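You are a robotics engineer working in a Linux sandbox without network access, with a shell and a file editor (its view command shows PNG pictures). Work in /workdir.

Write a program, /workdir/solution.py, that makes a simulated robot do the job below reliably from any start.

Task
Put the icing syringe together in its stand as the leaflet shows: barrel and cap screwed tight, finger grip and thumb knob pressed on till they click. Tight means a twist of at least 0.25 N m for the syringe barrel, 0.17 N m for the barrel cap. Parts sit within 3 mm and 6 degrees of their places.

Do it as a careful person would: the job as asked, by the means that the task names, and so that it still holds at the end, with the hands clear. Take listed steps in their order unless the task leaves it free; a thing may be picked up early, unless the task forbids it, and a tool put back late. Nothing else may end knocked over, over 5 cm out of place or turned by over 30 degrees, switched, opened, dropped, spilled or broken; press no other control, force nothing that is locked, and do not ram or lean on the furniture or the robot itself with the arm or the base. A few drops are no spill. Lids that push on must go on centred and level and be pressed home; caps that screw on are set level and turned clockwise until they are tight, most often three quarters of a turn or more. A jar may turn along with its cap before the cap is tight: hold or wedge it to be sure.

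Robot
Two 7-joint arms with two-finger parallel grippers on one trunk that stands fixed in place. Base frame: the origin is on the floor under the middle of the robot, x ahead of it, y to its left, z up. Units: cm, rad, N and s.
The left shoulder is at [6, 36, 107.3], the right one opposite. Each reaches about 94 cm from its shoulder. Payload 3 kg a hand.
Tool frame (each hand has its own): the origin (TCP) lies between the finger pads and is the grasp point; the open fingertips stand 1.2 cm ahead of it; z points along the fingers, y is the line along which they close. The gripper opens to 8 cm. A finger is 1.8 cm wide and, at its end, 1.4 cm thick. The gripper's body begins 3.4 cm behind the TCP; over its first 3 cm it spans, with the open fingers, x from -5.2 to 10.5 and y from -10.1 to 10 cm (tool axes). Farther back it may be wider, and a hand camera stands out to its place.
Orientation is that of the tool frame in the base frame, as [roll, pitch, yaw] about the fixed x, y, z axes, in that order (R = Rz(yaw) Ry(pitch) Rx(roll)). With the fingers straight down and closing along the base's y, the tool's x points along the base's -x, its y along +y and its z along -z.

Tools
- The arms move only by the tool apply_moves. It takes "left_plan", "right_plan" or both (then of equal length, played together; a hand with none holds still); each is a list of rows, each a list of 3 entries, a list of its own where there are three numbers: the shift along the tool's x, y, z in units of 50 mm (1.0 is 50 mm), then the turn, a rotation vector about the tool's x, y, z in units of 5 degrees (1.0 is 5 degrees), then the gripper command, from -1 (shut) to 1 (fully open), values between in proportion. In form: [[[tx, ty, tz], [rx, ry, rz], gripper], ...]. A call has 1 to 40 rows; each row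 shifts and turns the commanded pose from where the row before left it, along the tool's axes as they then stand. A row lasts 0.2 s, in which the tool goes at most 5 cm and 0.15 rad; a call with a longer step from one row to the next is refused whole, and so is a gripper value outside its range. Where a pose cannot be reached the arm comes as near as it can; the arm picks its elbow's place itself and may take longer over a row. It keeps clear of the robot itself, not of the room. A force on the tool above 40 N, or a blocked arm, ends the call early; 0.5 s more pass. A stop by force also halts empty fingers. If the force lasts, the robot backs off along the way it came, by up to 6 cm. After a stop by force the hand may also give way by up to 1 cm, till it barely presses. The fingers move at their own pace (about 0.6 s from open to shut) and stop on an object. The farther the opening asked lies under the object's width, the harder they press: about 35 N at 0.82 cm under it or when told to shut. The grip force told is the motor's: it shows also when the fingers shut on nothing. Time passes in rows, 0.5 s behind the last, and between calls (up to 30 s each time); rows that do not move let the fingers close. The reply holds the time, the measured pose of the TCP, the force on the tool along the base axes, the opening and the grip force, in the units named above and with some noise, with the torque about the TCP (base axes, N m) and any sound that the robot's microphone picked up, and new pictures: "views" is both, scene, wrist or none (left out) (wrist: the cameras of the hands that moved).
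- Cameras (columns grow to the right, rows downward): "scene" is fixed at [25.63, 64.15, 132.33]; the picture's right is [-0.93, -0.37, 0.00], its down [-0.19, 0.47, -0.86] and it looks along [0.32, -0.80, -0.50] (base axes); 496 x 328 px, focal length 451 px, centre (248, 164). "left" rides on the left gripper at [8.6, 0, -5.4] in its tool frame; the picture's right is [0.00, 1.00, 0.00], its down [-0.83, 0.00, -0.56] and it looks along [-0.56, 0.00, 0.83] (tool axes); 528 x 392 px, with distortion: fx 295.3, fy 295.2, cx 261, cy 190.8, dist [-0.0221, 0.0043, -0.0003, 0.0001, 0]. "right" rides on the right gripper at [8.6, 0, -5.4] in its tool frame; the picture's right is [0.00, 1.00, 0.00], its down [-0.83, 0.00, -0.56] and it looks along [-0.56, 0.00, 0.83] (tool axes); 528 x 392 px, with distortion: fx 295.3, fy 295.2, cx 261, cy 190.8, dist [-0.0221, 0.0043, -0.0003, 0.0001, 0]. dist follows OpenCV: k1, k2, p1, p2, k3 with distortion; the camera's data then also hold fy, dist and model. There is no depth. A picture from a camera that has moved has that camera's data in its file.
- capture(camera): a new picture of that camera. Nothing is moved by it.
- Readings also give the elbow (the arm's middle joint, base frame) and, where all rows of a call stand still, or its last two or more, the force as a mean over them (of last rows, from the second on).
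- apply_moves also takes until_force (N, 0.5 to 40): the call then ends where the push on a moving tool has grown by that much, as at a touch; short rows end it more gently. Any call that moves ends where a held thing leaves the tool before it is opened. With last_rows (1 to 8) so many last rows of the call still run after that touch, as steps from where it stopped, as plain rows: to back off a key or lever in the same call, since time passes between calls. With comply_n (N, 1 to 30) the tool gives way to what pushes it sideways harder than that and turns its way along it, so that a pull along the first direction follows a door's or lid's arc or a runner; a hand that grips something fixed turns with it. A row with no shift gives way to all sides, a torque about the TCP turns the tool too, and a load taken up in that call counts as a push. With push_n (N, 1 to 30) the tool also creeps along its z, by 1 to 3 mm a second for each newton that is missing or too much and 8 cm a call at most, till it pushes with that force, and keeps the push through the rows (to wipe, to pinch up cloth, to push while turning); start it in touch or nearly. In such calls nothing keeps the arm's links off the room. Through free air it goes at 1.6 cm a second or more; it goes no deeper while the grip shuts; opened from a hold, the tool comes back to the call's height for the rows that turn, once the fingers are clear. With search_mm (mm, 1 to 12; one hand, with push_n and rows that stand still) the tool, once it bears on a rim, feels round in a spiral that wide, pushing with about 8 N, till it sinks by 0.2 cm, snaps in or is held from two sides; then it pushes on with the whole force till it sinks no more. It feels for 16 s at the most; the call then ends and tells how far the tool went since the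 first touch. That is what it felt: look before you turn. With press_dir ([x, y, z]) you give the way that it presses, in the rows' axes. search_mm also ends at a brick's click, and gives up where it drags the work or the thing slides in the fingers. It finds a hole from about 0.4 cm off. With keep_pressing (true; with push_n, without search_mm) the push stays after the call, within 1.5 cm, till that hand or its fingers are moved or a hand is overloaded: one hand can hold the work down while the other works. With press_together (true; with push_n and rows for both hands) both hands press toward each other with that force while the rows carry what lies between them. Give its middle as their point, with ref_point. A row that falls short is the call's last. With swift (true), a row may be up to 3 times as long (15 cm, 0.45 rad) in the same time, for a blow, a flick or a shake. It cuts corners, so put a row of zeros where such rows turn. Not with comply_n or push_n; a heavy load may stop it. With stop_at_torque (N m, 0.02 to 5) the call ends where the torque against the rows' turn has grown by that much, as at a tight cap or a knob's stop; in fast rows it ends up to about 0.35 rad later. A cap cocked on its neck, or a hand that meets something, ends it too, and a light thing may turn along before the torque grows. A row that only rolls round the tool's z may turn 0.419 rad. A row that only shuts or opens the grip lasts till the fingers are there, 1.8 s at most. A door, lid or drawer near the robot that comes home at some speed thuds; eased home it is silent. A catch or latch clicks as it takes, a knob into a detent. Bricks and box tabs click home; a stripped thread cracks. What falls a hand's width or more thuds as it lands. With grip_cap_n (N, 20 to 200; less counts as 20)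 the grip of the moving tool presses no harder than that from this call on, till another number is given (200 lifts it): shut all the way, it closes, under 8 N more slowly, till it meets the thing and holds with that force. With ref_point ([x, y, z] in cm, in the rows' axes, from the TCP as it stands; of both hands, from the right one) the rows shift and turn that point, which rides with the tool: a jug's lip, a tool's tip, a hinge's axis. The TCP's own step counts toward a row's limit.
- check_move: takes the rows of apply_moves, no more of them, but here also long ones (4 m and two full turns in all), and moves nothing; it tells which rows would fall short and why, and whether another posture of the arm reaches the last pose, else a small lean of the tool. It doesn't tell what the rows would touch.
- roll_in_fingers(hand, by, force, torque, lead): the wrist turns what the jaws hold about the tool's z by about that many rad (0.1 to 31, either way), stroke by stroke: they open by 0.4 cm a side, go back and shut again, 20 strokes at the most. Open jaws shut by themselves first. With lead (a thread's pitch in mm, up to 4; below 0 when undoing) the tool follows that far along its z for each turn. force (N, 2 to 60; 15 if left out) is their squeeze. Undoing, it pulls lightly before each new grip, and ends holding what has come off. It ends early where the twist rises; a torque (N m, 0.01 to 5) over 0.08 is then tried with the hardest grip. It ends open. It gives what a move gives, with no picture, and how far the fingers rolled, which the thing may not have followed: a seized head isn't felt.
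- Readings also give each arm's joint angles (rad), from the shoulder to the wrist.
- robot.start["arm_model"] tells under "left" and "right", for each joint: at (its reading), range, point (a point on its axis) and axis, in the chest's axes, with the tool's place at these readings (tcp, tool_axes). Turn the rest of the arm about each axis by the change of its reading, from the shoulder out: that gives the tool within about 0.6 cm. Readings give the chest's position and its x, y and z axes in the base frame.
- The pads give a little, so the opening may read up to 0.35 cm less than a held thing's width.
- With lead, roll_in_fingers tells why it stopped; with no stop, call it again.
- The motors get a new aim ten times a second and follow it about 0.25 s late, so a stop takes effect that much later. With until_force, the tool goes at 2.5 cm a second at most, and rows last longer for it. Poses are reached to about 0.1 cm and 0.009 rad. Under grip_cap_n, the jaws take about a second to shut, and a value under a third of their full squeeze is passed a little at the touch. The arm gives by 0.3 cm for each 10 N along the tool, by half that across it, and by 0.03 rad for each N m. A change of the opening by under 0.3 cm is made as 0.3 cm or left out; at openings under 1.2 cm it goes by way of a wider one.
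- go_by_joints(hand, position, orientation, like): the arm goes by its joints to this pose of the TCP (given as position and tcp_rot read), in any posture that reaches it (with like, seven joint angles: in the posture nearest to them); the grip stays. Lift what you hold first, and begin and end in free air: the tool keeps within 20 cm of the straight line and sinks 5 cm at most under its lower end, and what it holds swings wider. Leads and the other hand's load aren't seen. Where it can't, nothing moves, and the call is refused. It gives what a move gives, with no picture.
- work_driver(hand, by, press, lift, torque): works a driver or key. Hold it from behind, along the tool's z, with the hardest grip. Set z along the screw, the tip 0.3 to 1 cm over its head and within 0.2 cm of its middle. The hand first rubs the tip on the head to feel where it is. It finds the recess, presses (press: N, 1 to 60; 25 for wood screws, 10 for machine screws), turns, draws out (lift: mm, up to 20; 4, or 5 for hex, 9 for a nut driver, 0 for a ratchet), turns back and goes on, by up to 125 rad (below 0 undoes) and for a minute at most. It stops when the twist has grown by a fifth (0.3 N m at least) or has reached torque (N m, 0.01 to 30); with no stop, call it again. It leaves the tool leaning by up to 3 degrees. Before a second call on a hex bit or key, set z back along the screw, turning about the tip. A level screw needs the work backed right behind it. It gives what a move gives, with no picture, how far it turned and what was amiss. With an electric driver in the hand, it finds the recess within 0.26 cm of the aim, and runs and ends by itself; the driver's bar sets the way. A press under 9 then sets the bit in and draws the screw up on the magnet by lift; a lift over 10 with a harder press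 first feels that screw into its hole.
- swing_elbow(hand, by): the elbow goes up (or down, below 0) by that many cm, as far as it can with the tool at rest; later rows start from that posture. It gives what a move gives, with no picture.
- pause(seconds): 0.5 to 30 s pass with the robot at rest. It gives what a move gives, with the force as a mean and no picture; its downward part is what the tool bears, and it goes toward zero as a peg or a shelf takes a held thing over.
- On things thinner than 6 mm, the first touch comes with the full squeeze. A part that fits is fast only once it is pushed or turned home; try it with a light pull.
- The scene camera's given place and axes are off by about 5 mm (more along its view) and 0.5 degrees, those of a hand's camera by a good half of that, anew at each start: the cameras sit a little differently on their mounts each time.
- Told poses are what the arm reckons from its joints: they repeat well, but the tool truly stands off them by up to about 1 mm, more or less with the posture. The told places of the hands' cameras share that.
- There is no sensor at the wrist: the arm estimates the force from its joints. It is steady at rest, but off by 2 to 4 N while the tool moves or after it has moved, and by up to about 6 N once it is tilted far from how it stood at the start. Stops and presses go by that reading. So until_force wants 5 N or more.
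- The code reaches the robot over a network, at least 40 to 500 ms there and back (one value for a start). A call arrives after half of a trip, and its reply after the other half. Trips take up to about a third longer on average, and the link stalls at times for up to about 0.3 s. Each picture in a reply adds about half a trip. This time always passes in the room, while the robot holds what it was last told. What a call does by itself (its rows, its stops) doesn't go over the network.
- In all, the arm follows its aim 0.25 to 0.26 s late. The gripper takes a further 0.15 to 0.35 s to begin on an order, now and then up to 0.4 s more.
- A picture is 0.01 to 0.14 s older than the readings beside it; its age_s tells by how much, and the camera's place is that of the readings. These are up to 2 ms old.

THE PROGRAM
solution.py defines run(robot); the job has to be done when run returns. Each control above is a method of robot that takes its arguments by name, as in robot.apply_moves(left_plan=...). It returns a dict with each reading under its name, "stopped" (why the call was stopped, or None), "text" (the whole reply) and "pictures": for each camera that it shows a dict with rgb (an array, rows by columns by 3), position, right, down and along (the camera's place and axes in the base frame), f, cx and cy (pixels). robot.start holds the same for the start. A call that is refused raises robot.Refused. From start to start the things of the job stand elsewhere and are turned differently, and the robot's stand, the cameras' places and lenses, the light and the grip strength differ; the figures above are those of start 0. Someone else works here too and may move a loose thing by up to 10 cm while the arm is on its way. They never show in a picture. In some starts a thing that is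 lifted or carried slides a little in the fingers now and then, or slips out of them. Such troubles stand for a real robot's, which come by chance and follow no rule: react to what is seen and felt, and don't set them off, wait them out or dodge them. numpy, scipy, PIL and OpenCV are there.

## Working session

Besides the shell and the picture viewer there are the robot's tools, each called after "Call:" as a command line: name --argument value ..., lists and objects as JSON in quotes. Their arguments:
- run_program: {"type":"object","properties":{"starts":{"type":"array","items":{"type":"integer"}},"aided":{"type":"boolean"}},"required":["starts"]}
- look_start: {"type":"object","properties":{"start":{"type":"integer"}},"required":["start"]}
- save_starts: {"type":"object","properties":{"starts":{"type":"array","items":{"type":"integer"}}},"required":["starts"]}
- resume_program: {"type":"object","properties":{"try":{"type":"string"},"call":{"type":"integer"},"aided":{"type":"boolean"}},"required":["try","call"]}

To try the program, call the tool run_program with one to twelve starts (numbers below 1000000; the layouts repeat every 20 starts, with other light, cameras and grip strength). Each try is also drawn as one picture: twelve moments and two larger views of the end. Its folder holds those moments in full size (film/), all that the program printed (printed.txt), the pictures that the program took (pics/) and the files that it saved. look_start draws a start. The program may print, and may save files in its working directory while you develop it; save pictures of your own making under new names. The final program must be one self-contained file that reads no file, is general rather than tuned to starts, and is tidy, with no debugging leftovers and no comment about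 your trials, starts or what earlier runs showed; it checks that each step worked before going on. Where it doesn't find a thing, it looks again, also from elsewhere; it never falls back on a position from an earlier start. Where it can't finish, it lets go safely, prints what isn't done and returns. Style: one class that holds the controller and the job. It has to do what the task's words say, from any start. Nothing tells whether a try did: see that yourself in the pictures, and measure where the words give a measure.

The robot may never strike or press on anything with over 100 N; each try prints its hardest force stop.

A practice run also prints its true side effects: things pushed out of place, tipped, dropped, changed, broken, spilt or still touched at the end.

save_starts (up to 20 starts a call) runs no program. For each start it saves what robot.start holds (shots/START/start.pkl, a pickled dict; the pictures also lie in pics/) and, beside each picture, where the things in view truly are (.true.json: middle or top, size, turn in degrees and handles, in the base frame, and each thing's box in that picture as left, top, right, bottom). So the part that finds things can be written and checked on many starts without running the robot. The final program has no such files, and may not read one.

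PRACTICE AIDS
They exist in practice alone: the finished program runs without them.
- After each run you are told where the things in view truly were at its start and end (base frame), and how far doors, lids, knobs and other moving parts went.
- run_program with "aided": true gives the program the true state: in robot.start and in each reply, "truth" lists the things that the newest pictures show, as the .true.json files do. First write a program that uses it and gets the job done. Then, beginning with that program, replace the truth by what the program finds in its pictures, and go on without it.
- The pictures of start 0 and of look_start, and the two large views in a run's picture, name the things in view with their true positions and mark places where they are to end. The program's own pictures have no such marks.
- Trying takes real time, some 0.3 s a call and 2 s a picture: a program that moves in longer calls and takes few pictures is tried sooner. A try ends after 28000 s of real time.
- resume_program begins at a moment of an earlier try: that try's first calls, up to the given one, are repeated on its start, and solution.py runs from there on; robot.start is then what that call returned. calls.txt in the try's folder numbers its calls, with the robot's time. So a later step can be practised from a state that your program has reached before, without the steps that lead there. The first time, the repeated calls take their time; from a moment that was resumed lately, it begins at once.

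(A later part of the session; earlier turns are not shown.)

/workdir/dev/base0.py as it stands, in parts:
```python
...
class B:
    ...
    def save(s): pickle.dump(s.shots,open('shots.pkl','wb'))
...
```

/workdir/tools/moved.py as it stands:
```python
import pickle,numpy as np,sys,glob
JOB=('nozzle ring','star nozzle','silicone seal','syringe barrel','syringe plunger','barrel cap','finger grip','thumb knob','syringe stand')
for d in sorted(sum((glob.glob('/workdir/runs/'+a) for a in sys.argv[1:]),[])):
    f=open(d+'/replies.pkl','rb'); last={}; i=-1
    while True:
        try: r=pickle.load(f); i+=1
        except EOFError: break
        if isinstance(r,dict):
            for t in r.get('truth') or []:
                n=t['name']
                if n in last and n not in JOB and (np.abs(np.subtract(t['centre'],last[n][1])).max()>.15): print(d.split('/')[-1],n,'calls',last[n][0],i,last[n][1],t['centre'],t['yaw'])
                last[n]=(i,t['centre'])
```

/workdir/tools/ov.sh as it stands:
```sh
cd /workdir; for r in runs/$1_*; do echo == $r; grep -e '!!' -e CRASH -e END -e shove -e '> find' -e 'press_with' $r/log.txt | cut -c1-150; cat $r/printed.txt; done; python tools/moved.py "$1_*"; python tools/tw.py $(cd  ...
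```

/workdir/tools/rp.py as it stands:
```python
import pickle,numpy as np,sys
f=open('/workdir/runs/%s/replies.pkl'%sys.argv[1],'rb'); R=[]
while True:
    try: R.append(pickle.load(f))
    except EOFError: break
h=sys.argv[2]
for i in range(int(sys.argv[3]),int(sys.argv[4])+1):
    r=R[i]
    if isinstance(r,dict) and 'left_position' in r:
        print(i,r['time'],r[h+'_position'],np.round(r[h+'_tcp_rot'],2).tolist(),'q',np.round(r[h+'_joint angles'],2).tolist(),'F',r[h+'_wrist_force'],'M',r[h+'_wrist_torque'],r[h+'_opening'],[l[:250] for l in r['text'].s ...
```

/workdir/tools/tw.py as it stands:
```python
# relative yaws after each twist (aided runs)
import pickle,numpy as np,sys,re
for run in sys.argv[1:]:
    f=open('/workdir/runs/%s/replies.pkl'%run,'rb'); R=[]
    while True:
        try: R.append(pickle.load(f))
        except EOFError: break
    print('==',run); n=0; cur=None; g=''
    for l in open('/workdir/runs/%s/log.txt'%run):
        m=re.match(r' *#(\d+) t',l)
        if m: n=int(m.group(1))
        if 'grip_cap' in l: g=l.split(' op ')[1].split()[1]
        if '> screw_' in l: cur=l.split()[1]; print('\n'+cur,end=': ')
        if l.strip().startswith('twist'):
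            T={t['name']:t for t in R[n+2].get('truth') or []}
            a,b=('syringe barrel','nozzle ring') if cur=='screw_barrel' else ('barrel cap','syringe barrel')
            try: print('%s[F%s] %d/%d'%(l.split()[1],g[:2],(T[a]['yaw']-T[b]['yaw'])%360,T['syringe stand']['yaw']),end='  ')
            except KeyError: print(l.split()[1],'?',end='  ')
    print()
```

Call:
run_program --starts '[45,46,47,49]' --aided true

```text
start 45: the program ran to its end; ended at 853 s after 576 calls; force stops 0; side effects: none; picture: runs/031_start45/film.png
truly, at the start (base frame, cm): syringe stand middle [64.0, -8.0, 77.2], turned -90.0 degrees; nozzle ring middle [50.8, 2.2, 75.1], turned -178.0 degrees; star nozzle middle [57.8, 2.5, 75.7], turned 31.0 degrees; silicone seal middle [65.5, 11.2, 78.4], turned -102.0 degrees; syringe plunger middle [67.8, -25.0, 80.7], turned -106.0 degrees; syringe barrel middle [59.3, -33.0, 76.0], turned 45.0 degrees; barrel cap middle [70.7, -17.9, 75.4], turned -92.0 degrees; finger grip middle [54.0, 12.1, 75.3], turned 10.0 degrees; thumb knob middle [50.9, -29.5, 74.9], turned -63.0 degrees; nozzle holder middle [64.8, 7.7, 76.2], turned -102.0 degrees; roller cage middle [59.5, 33.4, 74.9], turned -72.0 degrees; syringe leaflet middle [81.9, -8.0, 88.3], turned -90.0 degrees; bronze bush middle [52.0, 42.5, 74.9], turned -90.0 degrees
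truly, at the end (base frame, cm): syringe stand middle [64.0, -7.7, 77.2], turned -98.0 degrees; nozzle ring middle [64.0, -7.7, 80.7], turned -99.0 degrees; silicone seal middle [64.0, -7.8, 80.6], turned -115.0 degrees; syringe plunger middle [64.0, -7.7, 89.4], turned -122.0 degrees; syringe barrel middle [64.0, -7.7, 85.9], turned -68.0 degrees; barrel cap middle [64.0, -7.7, 91.1], turned 68.0 degrees; finger grip middle [64.0, -7.7, 92.7], turned 65.0 degrees; thumb knob middle [64.0, -7.7, 96.1], turned -60.0 degrees; bronze bush middle [52.0, 42.5, 74.9], turned -90.0 degrees; roller cage middle [59.5, 33.4, 74.9], turned -72.0 degrees; centre knob middle [50.5, 65.5, 74.7], turned -90.0 degrees; turntable foot middle [61.5, 55.0, 77.1], turned -90.0 degrees

start 46: the program ran to its end; ended at 971 s after 531 calls; force stops 0; side effects: sy cap is still touched; picture: runs/031_start46/film.png
truly, at the start (base frame, cm): syringe stand middle [52.4, -4.1, 77.2], turned -87.0 degrees; nozzle ring middle [39.2, 2.2, 75.1], turned -164.0 degrees; star nozzle middle [44.0, 26.4, 76.8], turned 112.0 degrees; silicone seal middle [54.5, 17.1, 78.4], turned -90.0 degrees; syringe plunger middle [42.0, -28.5, 80.7], turned 122.0 degrees; syringe barrel middle [51.0, -20.5, 76.0], turned 127.0 degrees; barrel cap middle [39.5, -8.9, 75.4], turned -133.0 degrees; finger grip middle [42.3, 14.4, 75.3], turned 36.0 degrees; thumb knob middle [68.1, -24.4, 74.9], turned 171.0 degrees; syringe leaflet middle [69.9, 7.3, 88.3], turned -84.0 degrees; nozzle holder middle [54.5, 13.5, 76.2], turned -90.0 degrees; roller cage middle [49.5, 38.4, 74.9], turned -72.0 degrees
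truly, at the end (base frame, cm): syringe stand middle [52.7, -4.1, 77.2], turned -95.0 degrees; nozzle ring middle [51.3, -4.4, 95.5], turned 54.0 degrees; star nozzle middle [51.2, -4.4, 94.7], turned -5.0 degrees; silicone seal middle [51.2, -4.3, 95.5], turned 115.0 degrees; syringe plunger middle [52.6, -4.1, 104.2], turned -37.0 degrees; syringe barrel middle [52.0, -4.2, 100.7], turned 26.0 degrees; barrel cap middle [52.9, -3.9, 106.6], turned -177.0 degrees; finger grip middle [42.3, 14.4, 75.3], turned 36.0 degrees; thumb knob middle [68.1, -24.4, 74.9], turned 171.0 degrees; syringe leaflet middle [69.9, 7.3, 88.3], turned -84.0 degrees; nozzle holder middle [54.5, 13.5, 76.2], turned -90.0 degrees
Not done: cap, grip, knob; the cap did not go in.
Not done: parking the hand; there is no place to set the cap down.

start 47: the program ran to its end; ended at 934 s after 538 calls; force stops 0; side effects: none; picture: runs/031_start47/film.png
truly, at the start (base frame, cm): syringe stand middle [50.0, 6.9, 77.2], turned -91.0 degrees; nozzle ring middle [39.4, 18.3, 75.1], turned 147.0 degrees; star nozzle middle [54.4, 15.6, 75.7], turned 115.0 degrees; silicone seal middle [52.1, 29.3, 78.4], turned -97.0 degrees; syringe plunger middle [37.4, 7.5, 80.7], turned -101.0 degrees; syringe barrel middle [38.8, -14.0, 76.0], turned 26.0 degrees; barrel cap middle [37.6, -2.5, 75.4], turned -50.0 degrees; finger grip middle [39.3, 31.0, 75.3], turned -31.0 degrees; thumb knob middle [53.5, -17.3, 74.9], turned 30.0 degrees; nozzle holder middle [51.7, 25.7, 76.2], turned -97.0 degrees; roller cage middle [44.5, 48.4, 74.9], turned -72.0 degrees; syringe leaflet middle [65.7, 5.6, 88.3], turned -91.0 degrees; bronze bush middle [37.0, 57.5, 74.9],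 turned -90.0 degrees; turntable leaflet middle [66.8, 62.5, 88.3], turned -90.0 degrees
truly, at the end (base frame, cm): syringe stand middle [50.3, 6.8, 77.2], turned -101.0 degrees; nozzle ring middle [50.3, 6.7, 80.7], turned 138.0 degrees; star nozzle middle [50.3, 6.8, 79.8], turned -117.0 degrees; silicone seal middle [50.2, 6.8, 80.6], turned -143.0 degrees; syringe plunger middle [50.3, 6.7, 89.4], turned -62.0 degrees; syringe barrel middle [50.3, 6.7, 85.9], turned 126.0 degrees; barrel cap middle [50.3, 6.7, 91.1], turned 135.0 degrees; finger grip middle [50.3, 6.7, 92.7], turned 79.0 degrees; thumb knob middle [50.3, 6.7, 96.1], turned 24.0 degrees; roller cage middle [44.5, 48.4, 74.9], turned -72.0 degrees; bronze bush middle [37.0, 57.5, 74.9], turned -90.0 degrees; nozzle holder middle [51.7, 25.7, 76.2], turned -97.0 degrees; turntable leaflet middle [66.8, 62.5, 88.3], turned -90.0 degrees; turntable foot middle [46.5, 70.0, 77.1], turned -90.0 degrees

start 49: the program ran to its end; ended at 773 s after 384 calls; force stops 0; side effects: sy barrel on the floor; picture: runs/031_start49/film.png
truly, at the start (base frame, cm): syringe stand middle [56.6, -1.1, 77.2], turned -86.0 degrees; nozzle ring middle [41.8, 11.7, 75.1], turned 126.0 degrees; star nozzle middle [70.7, 22.8, 76.8], turned 171.0 degrees; silicone seal middle [52.7, 21.6, 78.4], turned -86.0 degrees; syringe plunger middle [39.2, -26.8, 80.7], turned -50.0 degrees; syringe barrel middle [44.7, -0.9, 76.0], turned 112.0 degrees; barrel cap middle [58.6, -12.6, 75.4], turned -157.0 degrees; finger grip middle [47.0, -20.3, 75.3], turned -14.0 degrees; thumb knob middle [47.2, -9.8, 74.9], turned -176.0 degrees; nozzle holder middle [53.0, 18.0, 76.2], turned -86.0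 degrees; syringe leaflet middle [71.9, -3.0, 88.3], turned -90.0 degrees; roller cage middle [49.5, 38.4, 74.9], turned -72.0 degrees; turntable leaflet middle [71.9, 52.5, 88.3], turned -90.0 degrees
truly, at the end (base frame, cm): syringe stand middle [56.4, -0.9, 77.2], turned -88.0 degrees; nozzle ring middle [56.4, -0.8, 80.6], turned -88.0 degrees; star nozzle middle [56.5, -0.8, 79.8], turned -176.0 degrees; silicone seal middle [56.4, -0.8, 80.6], turned -67.0 degrees; syringe plunger middle [39.2, -26.8, 80.7], turned -50.0 degrees; barrel cap middle [58.6, -12.6, 75.4], turned -157.0 degrees; finger grip middle [47.0, -20.3, 75.3], turned -14.0 degrees; thumb knob middle [47.2, -9.8, 74.9], turned -176.0 degrees; nozzle holder middle [53.0, 18.0, 76.2], turned -86.0 degrees; bronze bush middle [42.0, 47.5, 74.9], turned -90.0 degrees; syringe leaflet middle [72.3, -2.9, 88.3], turned -91.0 degrees; roller cage middle [49.5, 38.4, 74.9], turned -72.0 degrees; turntable foot middle [51.5, 60.0, 77.1], turned -90.0 degrees; turntable leaflet middle [72.0, 52.9, 88.3], turned -90.0 degrees
CRASH ValueError('max() iterable argument is empty')
```

```bash
cd /workdir && sh tools/ov.sh 031 2>&1 | cut -c1-170; grep DROP runs/031_*/log.txt
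```

```text
== runs/031_start45
  !! send RuntimeError('the ring slipped out of the fingers')
 > find ring t108 cpu43 #62 left
  !! send RuntimeError('the barrel slipped out of the fingers')
 > find barrel t253 cpu55 #170 right
  !! send RuntimeError('the cap slipped out of the fingers')
 > find cap t488 cpu63 #332 right
  !! send RuntimeError('the grip slipped out of the fingers')
 > find grip t657 cpu68 #449 left
  shove right [0.12, 6.17, 0.0] drags False op 0 cost 1.8 (0.3s)
END t853 cpu98 pics 101
== runs/031_start46
  !! send RuntimeError('the nozzle slipped out of the fingers')
 > find nozzle t142 cpu40 #87 right
  !! send RuntimeError('the seal slipped out of the fingers')
 > find seal t218 cpu45 #142 left
> press_with_tips seal t264 cpu49 #180 left
  !! send RuntimeError('the barrel slipped out of the fingers')
 > find barrel t312 cpu52 #214 right
  !! send RuntimeError('the cap slipped out of the fingers')
 > find cap t564 cpu62 #379 left
  !! insert RuntimeError('the cap did not go in')
  !! insert RuntimeError('the cap did not go in')
  !! insert RuntimeError('the cap did not go in')
  !! insert RuntimeError('the cap did not go in')
  !! insert RuntimeError('the cap did not go in')
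  !! insert RuntimeError('the cap did not go in')
  !! insert RuntimeError('the cap did not go in')
  !! insert RuntimeError('the cap did not go in')
  !! insert RuntimeError('the cap did not go in')
  !! insert RuntimeError('the cap did not go in')
  !! insert RuntimeError('the cap did not go in')
!! attempt RuntimeError(RuntimeError('the cap did not go in'))
 !! set_down RuntimeError('there is no place to set the cap down')
 !! set_down RuntimeError('there is no place to set the cap down')
 !! set_down RuntimeError('there is no place to set the cap down')
 !! set_down RuntimeError('there is no place to set the cap down')
 !! set_down RuntimeError('there is no place to set the cap down')
 !! set_down RuntimeError('there is no place to set the cap down')
 !! set_down RuntimeError('there is no place to set the cap down')
 !! set_down RuntimeError('there is no place to set the cap down')
 !! set_down RuntimeError('there is no place to set the cap down')
 !! set_down RuntimeError('there is no place to set the cap down')
 !! set_down RuntimeError('there is no place to set the cap down')
 !! set_down RuntimeError('there is no place to set the cap down')
!! attempt RuntimeError(RuntimeError('there is no place to set the cap down'))
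END t971 cpu92 pics 99
Not done: cap, grip, knob; the cap did not go in.
Not done: parking the hand; there is no place to set the cap down.
== runs/031_start47
  !! send RuntimeError('the seal slipped out of the fingers')
 > find seal t269 cpu43 #142 left
  !! send RuntimeError('the plunger slipped out of the fingers')
 > find plunger t552 cpu60 #301 right
  !! send RuntimeError('the grip slipped out of the fingers')
 > find grip t792 cpu68 #441 right
  !! travel RuntimeError('there is no clear way for the arm')
 > find grip t801 cpu68 #451 right
  !! move RuntimeError('the arm did not get where it was sent')
 > find grip t806 cpu68 #454 right
  !! travel RuntimeError('there is no clear way for the arm')
 > find grip t819 cpu68 #467 right
  !! cheapest RuntimeError('there is no room for the hand')
  !! cheapest RuntimeError('there is no room for the hand')
END t934 cpu73 pics 90
== runs/031_start49
  !! send RuntimeError('the ring slipped out of the fingers')
 > find ring t120 cpu41 #63 right
  !! plan_shove RuntimeError('there is no way to get at the ring')
  shove left [-7.99, 0.36, 0.0] drags True op 0 cost 14.3 (2.6s)
  shove left [-6.66, 4.43, 0.0] drags True op 0 cost 12.0 (1.7s)
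  !! send RuntimeError('the nozzle slipped out of the fingers')
 > find nozzle t420 cpu145 #171 right
  !! send RuntimeError('the nozzle slipped out of the fingers')
 > find nozzle t459 cpu154 #193 right
  !! send RuntimeError('the seal slipped out of the fingers')
 > find seal t536 cpu161 #243 left
  !! send RuntimeError('the barrel slipped out of the fingers')
 > find barrel t608 cpu164 #295 left
  > find barrel t645 cpu180 #312 right
   !! find RuntimeError('the barrel is not to be seen')
 > find barrel t708 cpu197 #348 left
  !! find RuntimeError('the barrel is not to be seen')
 > find barrel t772 cpu217 #384 right
  !! review ValueError('max() iterable argument is empty')
CRASH Traceback (most recent call last):
END t772 cpu217 pics 96
CRASH ValueError('max() iterable argument is empty')
031_start49 turntable leaflet calls 138 139 [71.9, 52.5, 88.3] [71.9, 52.7, 88.3] -90.0
031_start49 turntable leaflet calls 139 140 [71.9, 52.7, 88.3] [72.0, 52.9, 88.3] -90.0
031_start49 syringe leaflet calls 156 159 [72.0, -3.0, 88.3] [72.3, -2.9, 88.4] -91.0
== 031_start45
screw_barrel: 0.05 1/-90  0.01 108/-90  0.05 216/-90  -0.02 70/-90  0.06 49/-90  0.47 37/-90  0.24 36/-90  0.57 35/-97  
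screw_cap: 0.07 86/-97  0.03 191/-97  0.04 297/-97  0.07 137/-97  0.19 137/-97  0.58 136/-98  0.32 137/-98  
== 031_start46
screw_barrel: 0.04 355/-87  0.15 106/-87  -0.05 216/-87  0.11 14/-87  0.05 351/-87  0.18 339/-87  0.6 332/-94  0.47 331/-95  
== 031_start47
screw_barrel: 0.06 6/-91  0.02 104/-91  0.1 200/-91  0.09 19/-91  0.2 358/-91  0.27 352/-91  0.62 350/-100  0.54 350/-100  
screw_cap: 0.03 284/-100  0.0 33/-100  0.02 143/-100  0.09 9/-101  0.13 9/-101  0.28 9/-101  0.35 9/-101  
== 031_start49
runs/031_start45/log.txt:  DROP ring 0 6 [50.74, 2.3, 79.43] [51.03, 2.07, 82.59]
runs/031_start45/log.txt:  DROP barrel 13 23 [56.9, -25.83, 87.49] [57.84, -25.23, 88.9]
runs/031_start45/log.txt:  DROP cap 17 20 [70.48, -17.92, 80.29] [56.17, -19.52, 84.45]
runs/031_start45/log.txt:  DROP grip 4 10 [53.95, 12.25, 78.73] [58.77, 2.65, 90.3]
runs/031_start46/log.txt:  DROP nozzle 1 3 [43.93, 26.64, 79.92] [43.93, 26.64, 81.42]
runs/031_start46/log.txt:  DROP seal 0 2 [52.32, -4.01, 86.56] [52.43, -4.04, 84.97]
runs/031_start46/log.txt:  DROP barrel 0 16 [49.04, -17.71, 79.31] [49.04, -17.71, 82.78]
runs/031_start46/log.txt:  DROP cap 6 11 [52.95, -4.08, 101.99] [52.85, -4.07, 101.99]
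runs/031_start47/log.txt:  DROP seal 1 3 [52.02, 29.29, 79.41] [52.02, 29.29, 80.91]
runs/031_start47/log.txt:  DROP plunger 1 3 [37.41, 7.48, 85.67] [37.41, 7.48, 87.17]
runs/031_start47/log.txt:  DROP grip 1 3 [39.28, 30.99, 75.78] [39.28, 30.99, 77.28]
runs/031_start49/log.txt:  DROP ring 5 8 [41.98, 11.69, 79.38] [52.88, 2.23, 85.15]
runs/031_start49/log.txt:  DROP nozzle 12 18 [66.9, 21.86, 80.2] [60.2, 6.8, 90.99]
runs/031_start49/log.txt:  DROP seal 0 3 [52.89, 21.53, 79.49] [52.89, 21.53, 80.24]
```

```bash
cd /workdir && awk '/> mount cap/{f=1} f{print}' runs/031_start46/log.txt | grep -v picture | cut -c1-230 | head -90
```

```text
> mount cap t540 cpu62 #361 left
 > pick cap t540 cpu62 #361 left
  plan left kind 0 slant 0 op 3.2 cost 0.0 rest None (0.2s)
  track True cap at [39.54, -8.86, 75.4] tilt 0.0 yaw -1.8 m 0.66 sh 1.00 | true [39.5, -8.9, 75.4] t0 y-133 (0.1s)
  #371 t553 {'until_force': 7} [39.57, -8.87, 77.36] F [-0.4, -0.4, 2.2] op 3.2 0.0  
  #372 t554 {'grip_cap_n': 200} [39.56, -8.86, 77.36] F [-0.5, -0.1, 2.5] op 1.89 32.0  
 > insert cap t556 cpu62 #373 left
  DROP cap 6 11 [52.95, -4.08, 101.99] [52.85, -4.07, 101.99]
  !! send RuntimeError('the cap slipped out of the fingers')
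> draw_back t562 cpu62 #378 left
> mount cap t564 cpu62 #379 left
 > find cap t564 cpu62 #379 left
  search True cap at [52.78, -4.11, 91.79] tilt 0.2 yaw 91.7 m 0.61 sh 0.80 | true [52.8, -4.1, 91.9] t0 y-15 (5.4s)
 is_home False [-0.03, -0.02, 0.72] cap at [52.78, -4.11, 91.79] tilt 0.2 yaw 91.7 m 0.61 sh 0.80 | true [52.8, -4.1, 91.9] t0 y-15
 > pick cap t581 cpu68 #388 left
  plan left kind 0 slant 0 op 3.2 cost 1.4 rest None (0.2s)
  track True cap at [52.78, -4.11, 91.71] tilt 0.3 yaw 91.7 m 0.58 sh 0.82 | true [52.8, -4.1, 91.9] t0 y-15 (0.1s)
  #397 t596 {'until_force': 7} [52.72, -4.07, 93.62] F [-0.2, -0.5, 2.4] op 3.21 0.1  
  #398 t598 {'grip_cap_n': 200} [52.71, -4.07, 93.62] F [-0.1, -0.6, 2.5] op 1.89 32.5  
 > insert cap t599 cpu68 #399 left
  hold change [0.0, 0.0, 0.0] [0.0, 0.0, 0.0] m0 0.47 max 0.47 cap at [52.84, -4.11, 100.07] tilt 0.2 yaw -140.8 m 1.00 sh 0.00 | true [52.9, -4.1, 100.2] t0 y112
  search False stand at [52.77, -4.05, 84.96] tilt 0.1 yaw 85.0 m 0.42 sh 0.93 | true [52.7, -4.1, 77.2] t0 y-95 (1.2s)
  track True stand at [52.77, -4.05, 84.96] tilt 0.1 yaw 85.0 m 0.42 sh 0.93 | true [52.7, -4.1, 77.2] t0 y-95 (1.3s)
  rod_tip [52.8, -4.0] 
  #407 t612 {'until_force': 6} [52.91, -4.09, 94.49] F [0.3, 0.4, 1.5] op 1.89 32.0 stopped in row 16 (left hand): touch 
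  height_over_seat 1.51 
  #408 t629 {'push_n': 10, 'search_mm': 3} [52.8, -4.15, 94.32] F [0.2, 0.3, 9.6] op 1.89 31.7  
  height_over_seat 1.34 
  #409 t630 {'until_force': 6} [52.78, -4.13, 94.33] F [0.3, -0.9, 3.4] op 1.89 31.7 stopped in row 2 (left hand): touch 
  height_over_seat 1.35 
  !! insert RuntimeError('the cap did not go in')
> draw_back t630 cpu70 #409 left
> mount cap t632 cpu70 #410 left
 > insert cap t632 cpu70 #410 left
  hold change [0.0, 0.0, 0.0] [0.0, 0.0, 0.0] m0 0.40 max 0.40 cap at [52.72, -4.01, 100.01] tilt 0.3 yaw -124.6 m 1.00 sh 0.00 | true [52.8, -4.0, 100.3] t2 y135
  search False stand at [52.7, -4.15, 84.95] tilt 0.1 yaw 86.1 m 0.41 sh 0.92 | true [52.7, -4.1, 77.2] t0 y-95 (1.4s)
  track True stand at [52.7, -4.15, 84.95] tilt 0.1 yaw 86.1 m 0.41 sh 0.92 | true [52.7, -4.1, 77.2] t0 y-95 (1.6s)
  rod_tip [52.57, -4.12] 
  #418 t646 {'until_force': 6} [52.71, -4.18, 94.37] F [0.2, -0.5, 3.7] op 1.89 31.9 stopped in row 16 (left hand): touch 
  height_over_seat 1.39 
  #419 t663 {'push_n': 10, 'search_mm': 3} [52.59, -4.03, 94.26] F [-0.4, -2.0, 9.9] op 1.89 31.6  
  height_over_seat 1.28 
  #420 t664 {'until_force': 6} [52.63, -3.96, 94.29] F [1.7, -0.3, 1.0] op 1.89 31.9 stopped in row 3 (left hand): touch 
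  height_over_seat 1.31 
  !! insert RuntimeError('the cap did not go in')
> draw_back t664 cpu72 #420 left
> mount cap t665 cpu72 #421 left
 > insert cap t665 cpu72 #421 left
  hold change [-0.07, 0.0, -0.32] [0.2, -7.5, -0.0] m0 0.24 max 0.34 cap at [52.71, -4.19, 100.38] tilt 7.6 yaw -154.0 m 1.00 sh 0.00 | true [52.7, -4.1, 100.5] t2 y107
  search False stand at [52.74, -4.06, 85.02] tilt 0.2 yaw 85.1 m 0.44 sh 0.93 | true [52.7, -4.1, 77.2] t0 y-95 (1.4s)
  track True stand at [52.74, -4.06, 85.02] tilt 0.2 yaw 85.1 m 0.44 sh 0.93 | true [52.7, -4.1, 77.2] t0 y-95 (1.5s)
  rod_tip [52.75, -4.02] 
  #429 t678 {'until_force': 6} [52.85, -4.27, 95.88] F [0.1, -0.3, 3.1] op 1.89 32.4 stopped in row 12 (left hand): touch 
  height_over_seat 3.23 
  #430 t695 {'push_n': 10, 'search_mm': 3} [52.8, -4.09, 95.82] F [1.2, -2.7, 9.8] op 1.89 31.9  
  height_over_seat 3.17 
  #431 t697 {'until_force': 6} [52.78, -3.98, 95.83] F [0.1, 0.0, 2.5] op 1.89 32.1 stopped in row 3 (left hand): touch 
  height_over_seat 3.18 
  !! insert RuntimeError('the cap did not go in')
> draw_back t697 cpu75 #431 left
> mount cap t698 cpu75 #432 left
 > insert cap t698 cpu75 #432 left
  hold change [0.0, 0.0, 0.0] [0.0, -0.0, 0.0] m0 0.30 max 0.35 cap at [52.75, -4.06, 103.12] tilt 0.1 yaw -154.6 m 1.00 sh 0.00 | true [52.7, -4.0, 103.3] t7 y107
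  search False stand at [52.7, -4.12, 85.06] tilt 0.2 yaw 87.0 m 0.41 sh 1.00 | true [52.7, -4.1, 77.2] t0 y-95 (1.1s)
  track True stand at [52.7, -4.12, 85.06] tilt 0.2 yaw 87.0 m 0.41 sh 1.00 | true [52.7, -4.1, 77.2] t0 y-95 (1.2s)
  rod_tip [52.72, -4.09] 
  #440 t711 {'until_force': 6} [52.85, -4.23, 95.79] F [0.7, -0.5, 2.9] op 1.89 32.2 stopped in row 12 (left hand): touch 
  height_over_seat 3.14 
  #441 t728 {'push_n': 10, 'search_mm': 3} [53.01, -4.04, 95.75] F [-1.2, -1.7, 8.0] op 1.89 32.0  
  height_over_seat 3.1 
  #442 t730 {'until_force': 6} [53.08, -4.0, 95.75] F [-0.2, -0.9, 2.3] op 1.89 31.9 stopped in row 2 (left hand): touch 
  height_over_seat 3.1 
  !! insert RuntimeError('the cap did not go in')
> draw_back t730 cpu76 #442 left
> mount cap t731 cpu76 #443 left
 > insert cap t731 cpu76 #443 left
  hold change [0.0, 0.0, 0.0] [0.0, -0.0, 0.0] m0 0.33 max 0.37 cap at [52.7, -4.1, 100.03] tilt 0.2 yaw -93.3 m 1.00 sh 0.00 | true [52.6, -4.1, 100.2] t8 y169
  search False stand at [52.66, -4.12, 85.14] tilt 0.2 yaw 85.2 m 0.41 sh 0.87 | true [52.7, -4.1, 77.2] t0 y-95 (1.1s)
  track True stand at [52.66, -4.12, 85.14] tilt 0.2 yaw 85.2 m 0.41 sh 0.87 | true [52.7, -4.1, 77.2] t0 y-95 (1.2s)
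  rod_tip [52.7, -4.12] 
  #451 t742 {'until_force': 6} [52.92, -4.14, 95.76] F [-0.1, -0.4, 2.8] op 1.89 31.8 stopped in row 12 (left hand): touch 
  height_over_seat 3.11 
  #452 t759 {'push_n': 10, 'search_mm': 3} [53.19, -4.24, 95.73] F [-0.1, 1.0, 8.6] op 1.89 32.1  
  height_over_seat 3.08 
  #453 t760 {'until_force': 6} [53.2, -4.25, 95.74] F [0.1, 0.2, 1.2] op 1.89 32.0 stopped in row 2 (left hand): touch 
  height_over_seat 3.09 
  !! insert RuntimeError('the cap did not go in')
> draw_back t760 cpu78 #453 left
> mount cap t761 cpu78 #454 left
 > insert cap t761 cpu78 #454 left
```

```bash
cd /workdir && awk '/> mount barrel/{f=1} f{print}' runs/031_start49/log.txt | grep -v picture | cut -c1-230 | head -120
```

```text
> mount barrel t585 cpu163 #280 left
 > pick barrel t585 cpu163 #280 left
  plan left kind 0 slant 90 op 5.1 cost 0.3 rest 0 (0.7s)
  track True barrel at [38.98, -3.36, 75.99] tilt 90.0 yaw -157.8 m 0.54 sh 1.00 | true [38.8, -3.3, 76.0] t90 y22 (0.2s)
  #290 t599 {'until_force': 7} [37.66, -0.18, 76.48] F [0.9, 0.5, -0.4] op 5.17 0.1  
  #291 t601 {'grip_cap_n': 32} [37.66, -0.17, 76.49] F [0.9, 0.6, -0.5] op 3.89 30.2  
 > set_down 0 t602 cpu164 #292 left
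  #294 t606 {} [44.96, 5.39, 88.46] F [-1.3, -4.7, 0.7] op 2.75 0.1 stopped in row 14 (left hand): the held thing left the tool; the commanded pose is now the measured one 
  !! send RuntimeError('the barrel slipped out of the fingers')
> draw_back t606 cpu164 #294 left
 #295 t608 {} [44.93, 5.47, 95.47] F [-1.4, -4.0, 0.7] op 0.0 16.5  ['heard: thud, thud']
> mount barrel t608 cpu164 #295 left
 > find barrel t608 cpu164 #295 left
  search False barrel (5.4s)
  search True barrel at [40.97, -32.01, 76.94] tilt 73.9 yaw -48.7 m 0.53 sh 0.45 | true [29.5, 35.6, 2.0] t90 y51 (5.4s)
 is_home False [-15.51, -31.17, -8.93] barrel at [40.97, -32.01, 76.94] tilt 73.9 yaw -48.7 m 0.53 sh 0.45 | true [29.5, 35.6, 2.0] t90 y51
 > pick barrel t621 cpu175 #304 left
  plan right kind 0 slant 45 op 5.1 cost 1.1 rest 0 (0.2s)
  search False barrel at [41.02, -31.94, 76.81] tilt 71.0 yaw -49.2 m 0.05 sh 1.00 | true [29.5, 35.6, 2.0] t90 y51 (4.0s)
  > find barrel t645 cpu180 #312 right
   search False barrel (4.1s)
   search False barrel (4.8s)
   search False barrel (7.6s)
   !! find RuntimeError('the barrel is not to be seen')
> draw_back t698 cpu197 #347 left
> mount barrel t708 cpu197 #348 left
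 > find barrel t708 cpu197 #348 left
  search False barrel (4.2s)
  search False barrel (5.2s)
  search False barrel (9.3s)
  !! find RuntimeError('the barrel is not to be seen')
> draw_back t760 cpu217 #383 right
> mount barrel t772 cpu217 #384 right
 > find barrel t772 cpu217 #384 right
  !! review ValueError('max() iterable argument is empty')
  Traceback (most recent call last):
  File "solution.py", line 1753, in g
    try: out=f(job,*a,**k)
             ~^^^^^^^^^^^^
  File "solution.py", line 1103, in review
    fit([trial], views, self.others(name), (3, 1.5))
    ~~~^^^^^^^^^^^^^^^^^^^^^^^^^^^^^^^^^^^^^^^^^^^^^
  File "solution.py", line 1779, in fit
    _fit(things,*a,**k); _last.append(things[0].match)
    ~~~~^^^^^^^^^^^^^^^
  File "solution.py", line 391, in fit
    thing.shown = max(outlines[i, j][1] for j in range(len(views)))
                  ~~~^^^^^^^^^^^^^^^^^^^^^^^^^^^^^^^^^^^^^^^^^^^^^^
ValueError: max() iterable argument is empty

CRASH Traceback (most recent call last):
  File "solution.py", line 1784, in run
    try: _run(r)
         ~~~~^^^
  File "solution.py", line 1712, in run
    SyringeJob(robot).run()
    ~~~~~~~~~~~~~~~~~~~~~^^
  File "solution.py", line 1753, in g
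    try: out=f(job,*a,**k)
             ~^^^^^^^^^^^^
  File "solution.py", line 1701, in run
    self.attempt(self.assemble, left[0])
    ~~~~~~~~~~~~^^^^^^^^^^^^^^^^^^^^^^^^
  File "solution.py", line 1753, in g
    try: out=f(job,*a,**k)
             ~^^^^^^^^^^^^
  File "solution.py", line 1686, in attempt
    return step(*arguments)
  File "solution.py", line 1753, in g
    try: out=f(job,*a,**k)
             ~^^^^^^^^^^^^
  File "solution.py", line 1659, in assemble
    self.mount(name)
    ~~~~~~~~~~^^^^^^
  File "solution.py", line 1753, in g
    try: out=f(job,*a,**k)
             ~^^^^^^^^^^^^
  File "solution.py", line 1517, in mount
    self.find(name)
    ~~~~~~~~~^^^^^^
  File "solution.py", line 1753, in g
    try: out=f(job,*a,**k)
             ~^^^^^^^^^^^^
  File "solution.py", line 1077, in find
    self.review(views)
    ~~~~~~~~~~~^^^^^^^
  File "solution.py", line 1753, in g
    try: out=f(job,*a,**k)
             ~^^^^^^^^^^^^
  File "solution.py", line 1103, in review
    fit([trial], views, self.others(name), (3, 1.5))
    ~~~^^^^^^^^^^^^^^^^^^^^^^^^^^^^^^^^^^^^^^^^^^^^^
  File "solution.py", line 1779, in fit
    _fit(things,*a,**k); _last.append(things[0].match)
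    ~~~~^^^^^^^^^^^^^^^
  File "solution.py", line 391, in fit
    thing.shown = max(outlines[i, j][1] for j in range(len(views)))
                  ~~~^^^^^^^^^^^^^^^^^^^^^^^^^^^^^^^^^^^^^^^^^^^^^^
ValueError: max() iterable argument is empty

END t772 cpu217 pics 96
```

```bash
cd /workdir && awk '/> mount grip/{f=1} f{print}' runs/031_start47/log.txt | cut -c1-230 | head -64; python tools/rp.py 031_start47 right 426 482 | cut -c1-200
```

```text
> mount grip t774 cpu67 #430 right
 > pick grip t774 cpu67 #430 right
  plan right kind 0 slant 0 op 4.2 cost 1.6 rest None (0.1s)
  #433 picture 71
  #436 picture 72
  track True grip at [39.31, 30.98, 75.36] tilt 0.0 yaw 148.7 m 0.77 sh 1.00 | true [39.3, 31.0, 75.3] t0 y-31 (0.1s)
  #438 t786 {'until_force': 7} [39.25, 30.99, 75.76] F [0.7, -0.6, 1.6] op 4.19 0.0  
  #439 t788 {'grip_cap_n': 200} [39.28, 30.99, 75.78] F [0.8, -0.6, 4.2] op 2.89 34.9  
  DROP grip 1 3 [39.28, 30.99, 75.78] [39.28, 30.99, 77.28]
  !! send RuntimeError('the grip slipped out of the fingers')
> draw_back t790 cpu68 #440 right
> mount grip t792 cpu68 #441 right
 > find grip t792 cpu68 #441 right
  #444 picture 73
  #445 check (row 3: the arm would meet the other arm; short by 0.4 cm and 0.105 rad; no clear posture reaches the last pose from her
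  #446 check (row 2: the arm would meet the other arm; short by 0.3 cm and 0.105 rad; no clear posture reaches the last pose from her
  #447 check (row 4: the arm is stretched; short by 0.2 cm and 0.105 rad; no clear posture reaches the last pose from here; it does w
  #448 check (row 3: the arm would meet the other arm; short by 0.4 cm and 0.105 rad; no clear posture reaches the last pose from her
  #449 check (row 2: the arm would meet the other arm; short by 0.3 cm and 0.105 rad; no clear posture reaches the last pose from her
  #450 check (row 4: the arm is stretched; short by 0.1 cm and 0.052 rad; no clear posture reaches the last pose from here; it does w
  !! travel RuntimeError('there is no clear way for the arm')
> draw_back t796 cpu68 #450 right
> mount grip t801 cpu68 #451 right
 > find grip t801 cpu68 #451 right
  !! move RuntimeError('the arm did not get where it was sent')
> draw_back t803 cpu68 #453 right
> mount grip t806 cpu68 #454 right
 > find grip t806 cpu68 #454 right
  #457 picture 74
  #460 picture 75
  #461 check (row 1: the arm would meet the other arm; short by 0.5 cm and 0.087 rad; no clear posture reaches the last pose from her
  #462 check (row 2: the arm would meet the other arm; short by 0.5 cm and 0.105 rad; no clear posture reaches the last pose from her
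  #463 check (row 1: the arm would meet the other arm; short by 3.6 cm and 0.017 rad; no clear posture reaches the last pose from her
  #464 check (row 1: the arm would meet the other arm; short by 0.5 cm and 0.087 rad; no clear posture reaches the last pose from her
  #465 check (row 2: the arm would meet the other arm; short by 0.5 cm and 0.105 rad; no clear posture reaches the last pose from her
  #466 check (row 1: the arm would meet the other arm; short by 3.6 cm and 0.017 rad; no clear posture reaches the last pose from her
  !! travel RuntimeError('there is no clear way for the arm')
> draw_back t815 cpu68 #466 right
> mount grip t819 cpu68 #467 right
 > find grip t819 cpu68 #467 right
  #470 picture 76
  #473 picture 77
  #476 picture 78
  search True grip at [39.35, 30.91, 75.29] tilt 0.0 yaw 150.6 m 0.85 sh 1.00 | true [39.4, 30.9, 75.3] t0 y-29 (1.4s)
 is_home False [-10.93, 24.18, -17.33] grip at [39.35, 30.91, 75.29] tilt 0.0 yaw 150.6 m 0.85 sh 1.00 | true [39.4, 30.9, 75.3] t0 y-29
 > pick grip t834 cpu70 #476 right
  plan left kind 0 slant 0 op 4.2 cost 4.3 rest None (0.1s)
  !! cheapest RuntimeError('there is no room for the hand')
> draw_back t841 cpu70 #478 left
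> mount grip t842 cpu70 #479 left
 is_home False [-10.93, 24.18, -17.33] grip at [39.35, 30.91, 75.29] tilt 0.0 yaw 150.6 m 0.85 sh 1.00 | true [39.4, 30.9, 75.3] t0 y-29
 > pick grip t842 cpu70 #479 left
  plan left kind 0 slant 0 op 4.2 cost 5.1 rest None (0.1s)
  !! cheapest RuntimeError('there is no room for the hand')
> draw_back t842 cpu70 #479 left
> mount grip t844 cpu70 #480 left
 is_home False [-10.93, 24.18, -17.33] grip at [39.35, 30.91, 75.29] tilt 0.0 yaw 150.6 m 0.85 sh 1.00 | true [39.4, 30.9, 75.3] t0 y-29
 > pick grip t844 cpu70 #480 left
  plan right kind 0 slant 0 op 4.2 cost 3.7 rest None (0.1s)
  #485 picture 79
  #488 picture 80
  track True grip at [39.37, 30.88, 75.35] tilt 0.0 yaw 150.6 m 0.79 sh 1.00 | true [39.4, 30.9, 75.3] t0 y-29 (0.0s)
  #490 t859 {'until_force': 7} [39.38, 30.84, 75.74] F [-1.8, 0.4, 0.3] op 4.16 0.0  
  #491 t860 {'grip_cap_n': 200} [39.4, 30.84, 75.78] F [-1.8, 0.3, 0.5] op 2.89 35.2  
426 769.5 [50.36, 6.7, 102.13] [3.14, 0.0, -2.86] q [0.21, 0.3, 0.61, 1.87, -0.19, 1.03, 0.61] F [-0.5, 0.3, -0.5] M [-0.1, -0.1, 0.06] 6.18 
429 773.5 [50.32, 6.69, 102.18] [3.14, 0.0, -1.46] q [0.06, 0.34, 0.78, 1.86, -0.26, 1.05, -0.74] F [1.4, 0.6, 0.1] M [-0.15, -0.11, -0.06] 6.18 
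432 777.4 [39.33, 31.05, 83.72] [-3.14, 0.0, -1.95] q [0.76, 1.0, 0.52, 1.26, -0.52, 1.02, 0.16] F [-0.2, -0.3, 0.4] M [-0.25, -0.1, 0.02] 4.19 
435 781.5 [39.31, 31.05, 83.7] [-3.14, 0.0, -0.55] q [0.63, 1.07, 0.73, 1.25, -0.72, 1.08, -1.17] F [-0.2, 0.9, 0.4] M [-0.33, -0.01, 0.22] 4.19 
437 783.7 [39.28, 30.95, 78.26] [-3.14, 0.0, -0.55] q [0.66, 1.16, 0.68, 1.22, -0.74, 1.01, -1.16] F [0.0, 0.1, 0.5] M [-0.22, -0.12, 0.32] 4.19 
438 786.0 [39.25, 30.99, 75.76] [3.14, -0.0, -0.55] q [0.69, 1.21, 0.66, 1.18, -0.76, 1.0, -1.16] F [0.7, -0.6, 1.6] M [-0.09, 0.04, 0.22] 4.19 
439 788.0 [39.28, 30.99, 75.78] [3.14, -0.0, -0.55] q [0.69, 1.21, 0.66, 1.18, -0.75, 1.0, -1.16] F [0.8, -0.6, 4.2] M [-0.12, -0.02, 0.21] 2.89 
440 789.9 [39.33, 31.02, 78.73] [3.14, -0.0, -0.55] q [0.67, 1.15, 0.68, 1.21, -0.74, 1.03, -1.17] F [-1.8, -0.5, 1.0] M [0.03, -0.3, -0.08] 3.7 
441 792.3 [39.28, 31.11, 85.73] [3.14, -0.0, -0.55] q [0.63, 1.05, 0.75, 1.24, -0.72, 1.12, -1.17] F [-0.1, -0.3, 0.3] M [-0.25, -0.13, 0.24] 0.0 
443 796.4 [42.78, 36.32, 97.9] [3.14, -0.16, 1.05] q [0.67, 1.1, 0.92, 0.92, -0.86, 1.26, -2.81] F [6.2, -1.9, -5.3] M [-0.36, 0.09, -0.09] 7.97 
451 800.9 [43.06, 35.92, 99.75] [3.11, -0.14, 1.05] q [0.7, 1.09, 0.91, 0.86, -0.86, 1.33, -2.83] F [10.9, -5.6, -27.0] M [-0.97, -0.56, -0.09] 7.97 
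453 803.4 [42.34, 36.34, 101.01] [-3.12, -0.48, 1.39] q [0.38, 1.03, 1.1, 1.32, -0.93, 0.84, -3.05] F [1.7, -1.4, 1.0] M [-0.08, 0.27, 0.14] 7.97 
454 805.6 [42.44, 36.36, 107.92] [-3.12, -0.48, 1.39] q [0.39, 0.97, 1.15, 1.24, -0.86, 0.96, -3.1] F [1.6, -2.2, -1.4] M [0.01, -0.03, 0.08] 7.97 
456 807.5 [42.31, 36.17, 99.18] [3.14, -0.44, 1.39] q [0.4, 1.04, 1.07, 1.31, -0.96, 0.86, -3.03] F [0.2, -1.1, -0.4] M [-0.12, 0.0, 0.06] 7.97 
459 815.1 [43.61, 30.17, 98.21] [3.14, -0.17, -1.39] q [0.75, 1.17, 0.98, 0.67, -0.94, 1.71, -0.46] F [0.7, 0.0, 0.9] M [-0.2, -0.03, -0.02] 7.97 
467 818.9 [43.59, 30.17, 98.23] [3.14, -0.18, -1.39] q [0.75, 1.17, 0.98, 0.67, -0.94, 1.71, -0.46] F [0.3, -0.9, 1.9] M [0.01, -0.06, 0.02] 7.97 
469 823.2 [49.51, 32.3, 98.29] [3.14, -0.17, 0.35] q [0.58, 1.18, 1.1, 0.84, -1.12, 1.41, -2.16] F [-0.5, -0.6, 0.4] M [-0.06, -0.08, 0.22] 7.97 
472 827.4 [46.78, 24.7, 98.34] [3.14, -0.18, -1.05] q [0.43, 1.02, 1.07, 1.15, -0.97, 1.54, -0.71] F [0.2, 1.0, -0.7] M [-0.3, -0.08, 0.21] 7.97 
475 833.8 [43.75, 30.14, 99.08] [3.14, -0.44, 2.79] q [0.51, 1.12, 0.99, 0.88, -0.42, 1.48, 1.52] F [0.3, 0.1, 0.1] M [-0.11, -0.31, 0.26] 7.97 
478 840.9 [36.04, -44.02, 107.79] [3.14, 0.0, -2.44] q [-2.13, 1.44, 2.24, 2.64, -0.91, 1.75, -0.08] F [0.0, 0.3, 1.6] M [-0.29, -0.05, -0.03] 7.97 
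479 842.4 [36.03, -44.03, 107.79] [3.14, 0.0, -2.44] q [-2.13, 1.44, 2.24, 2.64, -0.9, 1.75, -0.08] F [-0.3, -0.4, 0.4] M [-0.1, -0.12, -0.01] 7.97 
480 843.5 [36.03, -44.03, 107.79] [3.14, 0.0, -2.44] q [-2.13, 1.44, 2.24, 2.64, -0.9, 1.75, -0.08] F [-0.3, -0.4, 0.3] M [-0.1, -0.14, -0.01] 7.97 
482 845.1 [36.03, -44.03, 107.79] [3.14, 0.0, -2.44] q [-2.13, 1.44, 2.24, 2.64, -0.9, 1.75, -0.08] F [-0.3, -0.3, 0.3] M [-0.1, -0.14, -0.01] 7.97 
```

```bash
cd /workdir && ls runs/031_start47/film | head -20; python - <<'E'
import glob
from PIL import Image
fs=[sorted(glob.glob('/workdir/runs/%s/film/*'%r))[k] for r,k in (('031_start47',10),('031_start49',5),('031_start45',3),('030_start43',6))]
ims=[Image.open(f).convert('RGB') for f in fs]; print(fs,[i.size for i in ims])
w,h=ims[0].size
W=Image.new('RGB',(w*2,h*2))
for i,m in enumerate(ims): W.paste(m,(w*(i%2),h*(i//2)))
W.save('/workdir/view/a.png')
E
```

```text
00_0s.png
01_26s.png
02_77s.png
03_126s.png
04_159s.png
05_230s.png
06_289s.png
07_402s.png
08_500s.png
09_615s.png
10_841s.png
11_934s.png
['/workdir/runs/031_start47/film/10_841s.png', '/workdir/runs/031_start49/film/05_221s.png', '/workdir/runs/031_start45/film/03_126s.png', '/workdir/runs/030_start43/film/06_291s.png'] [(640, 400), (640, 400), (640, 400), (640, 400)]
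```

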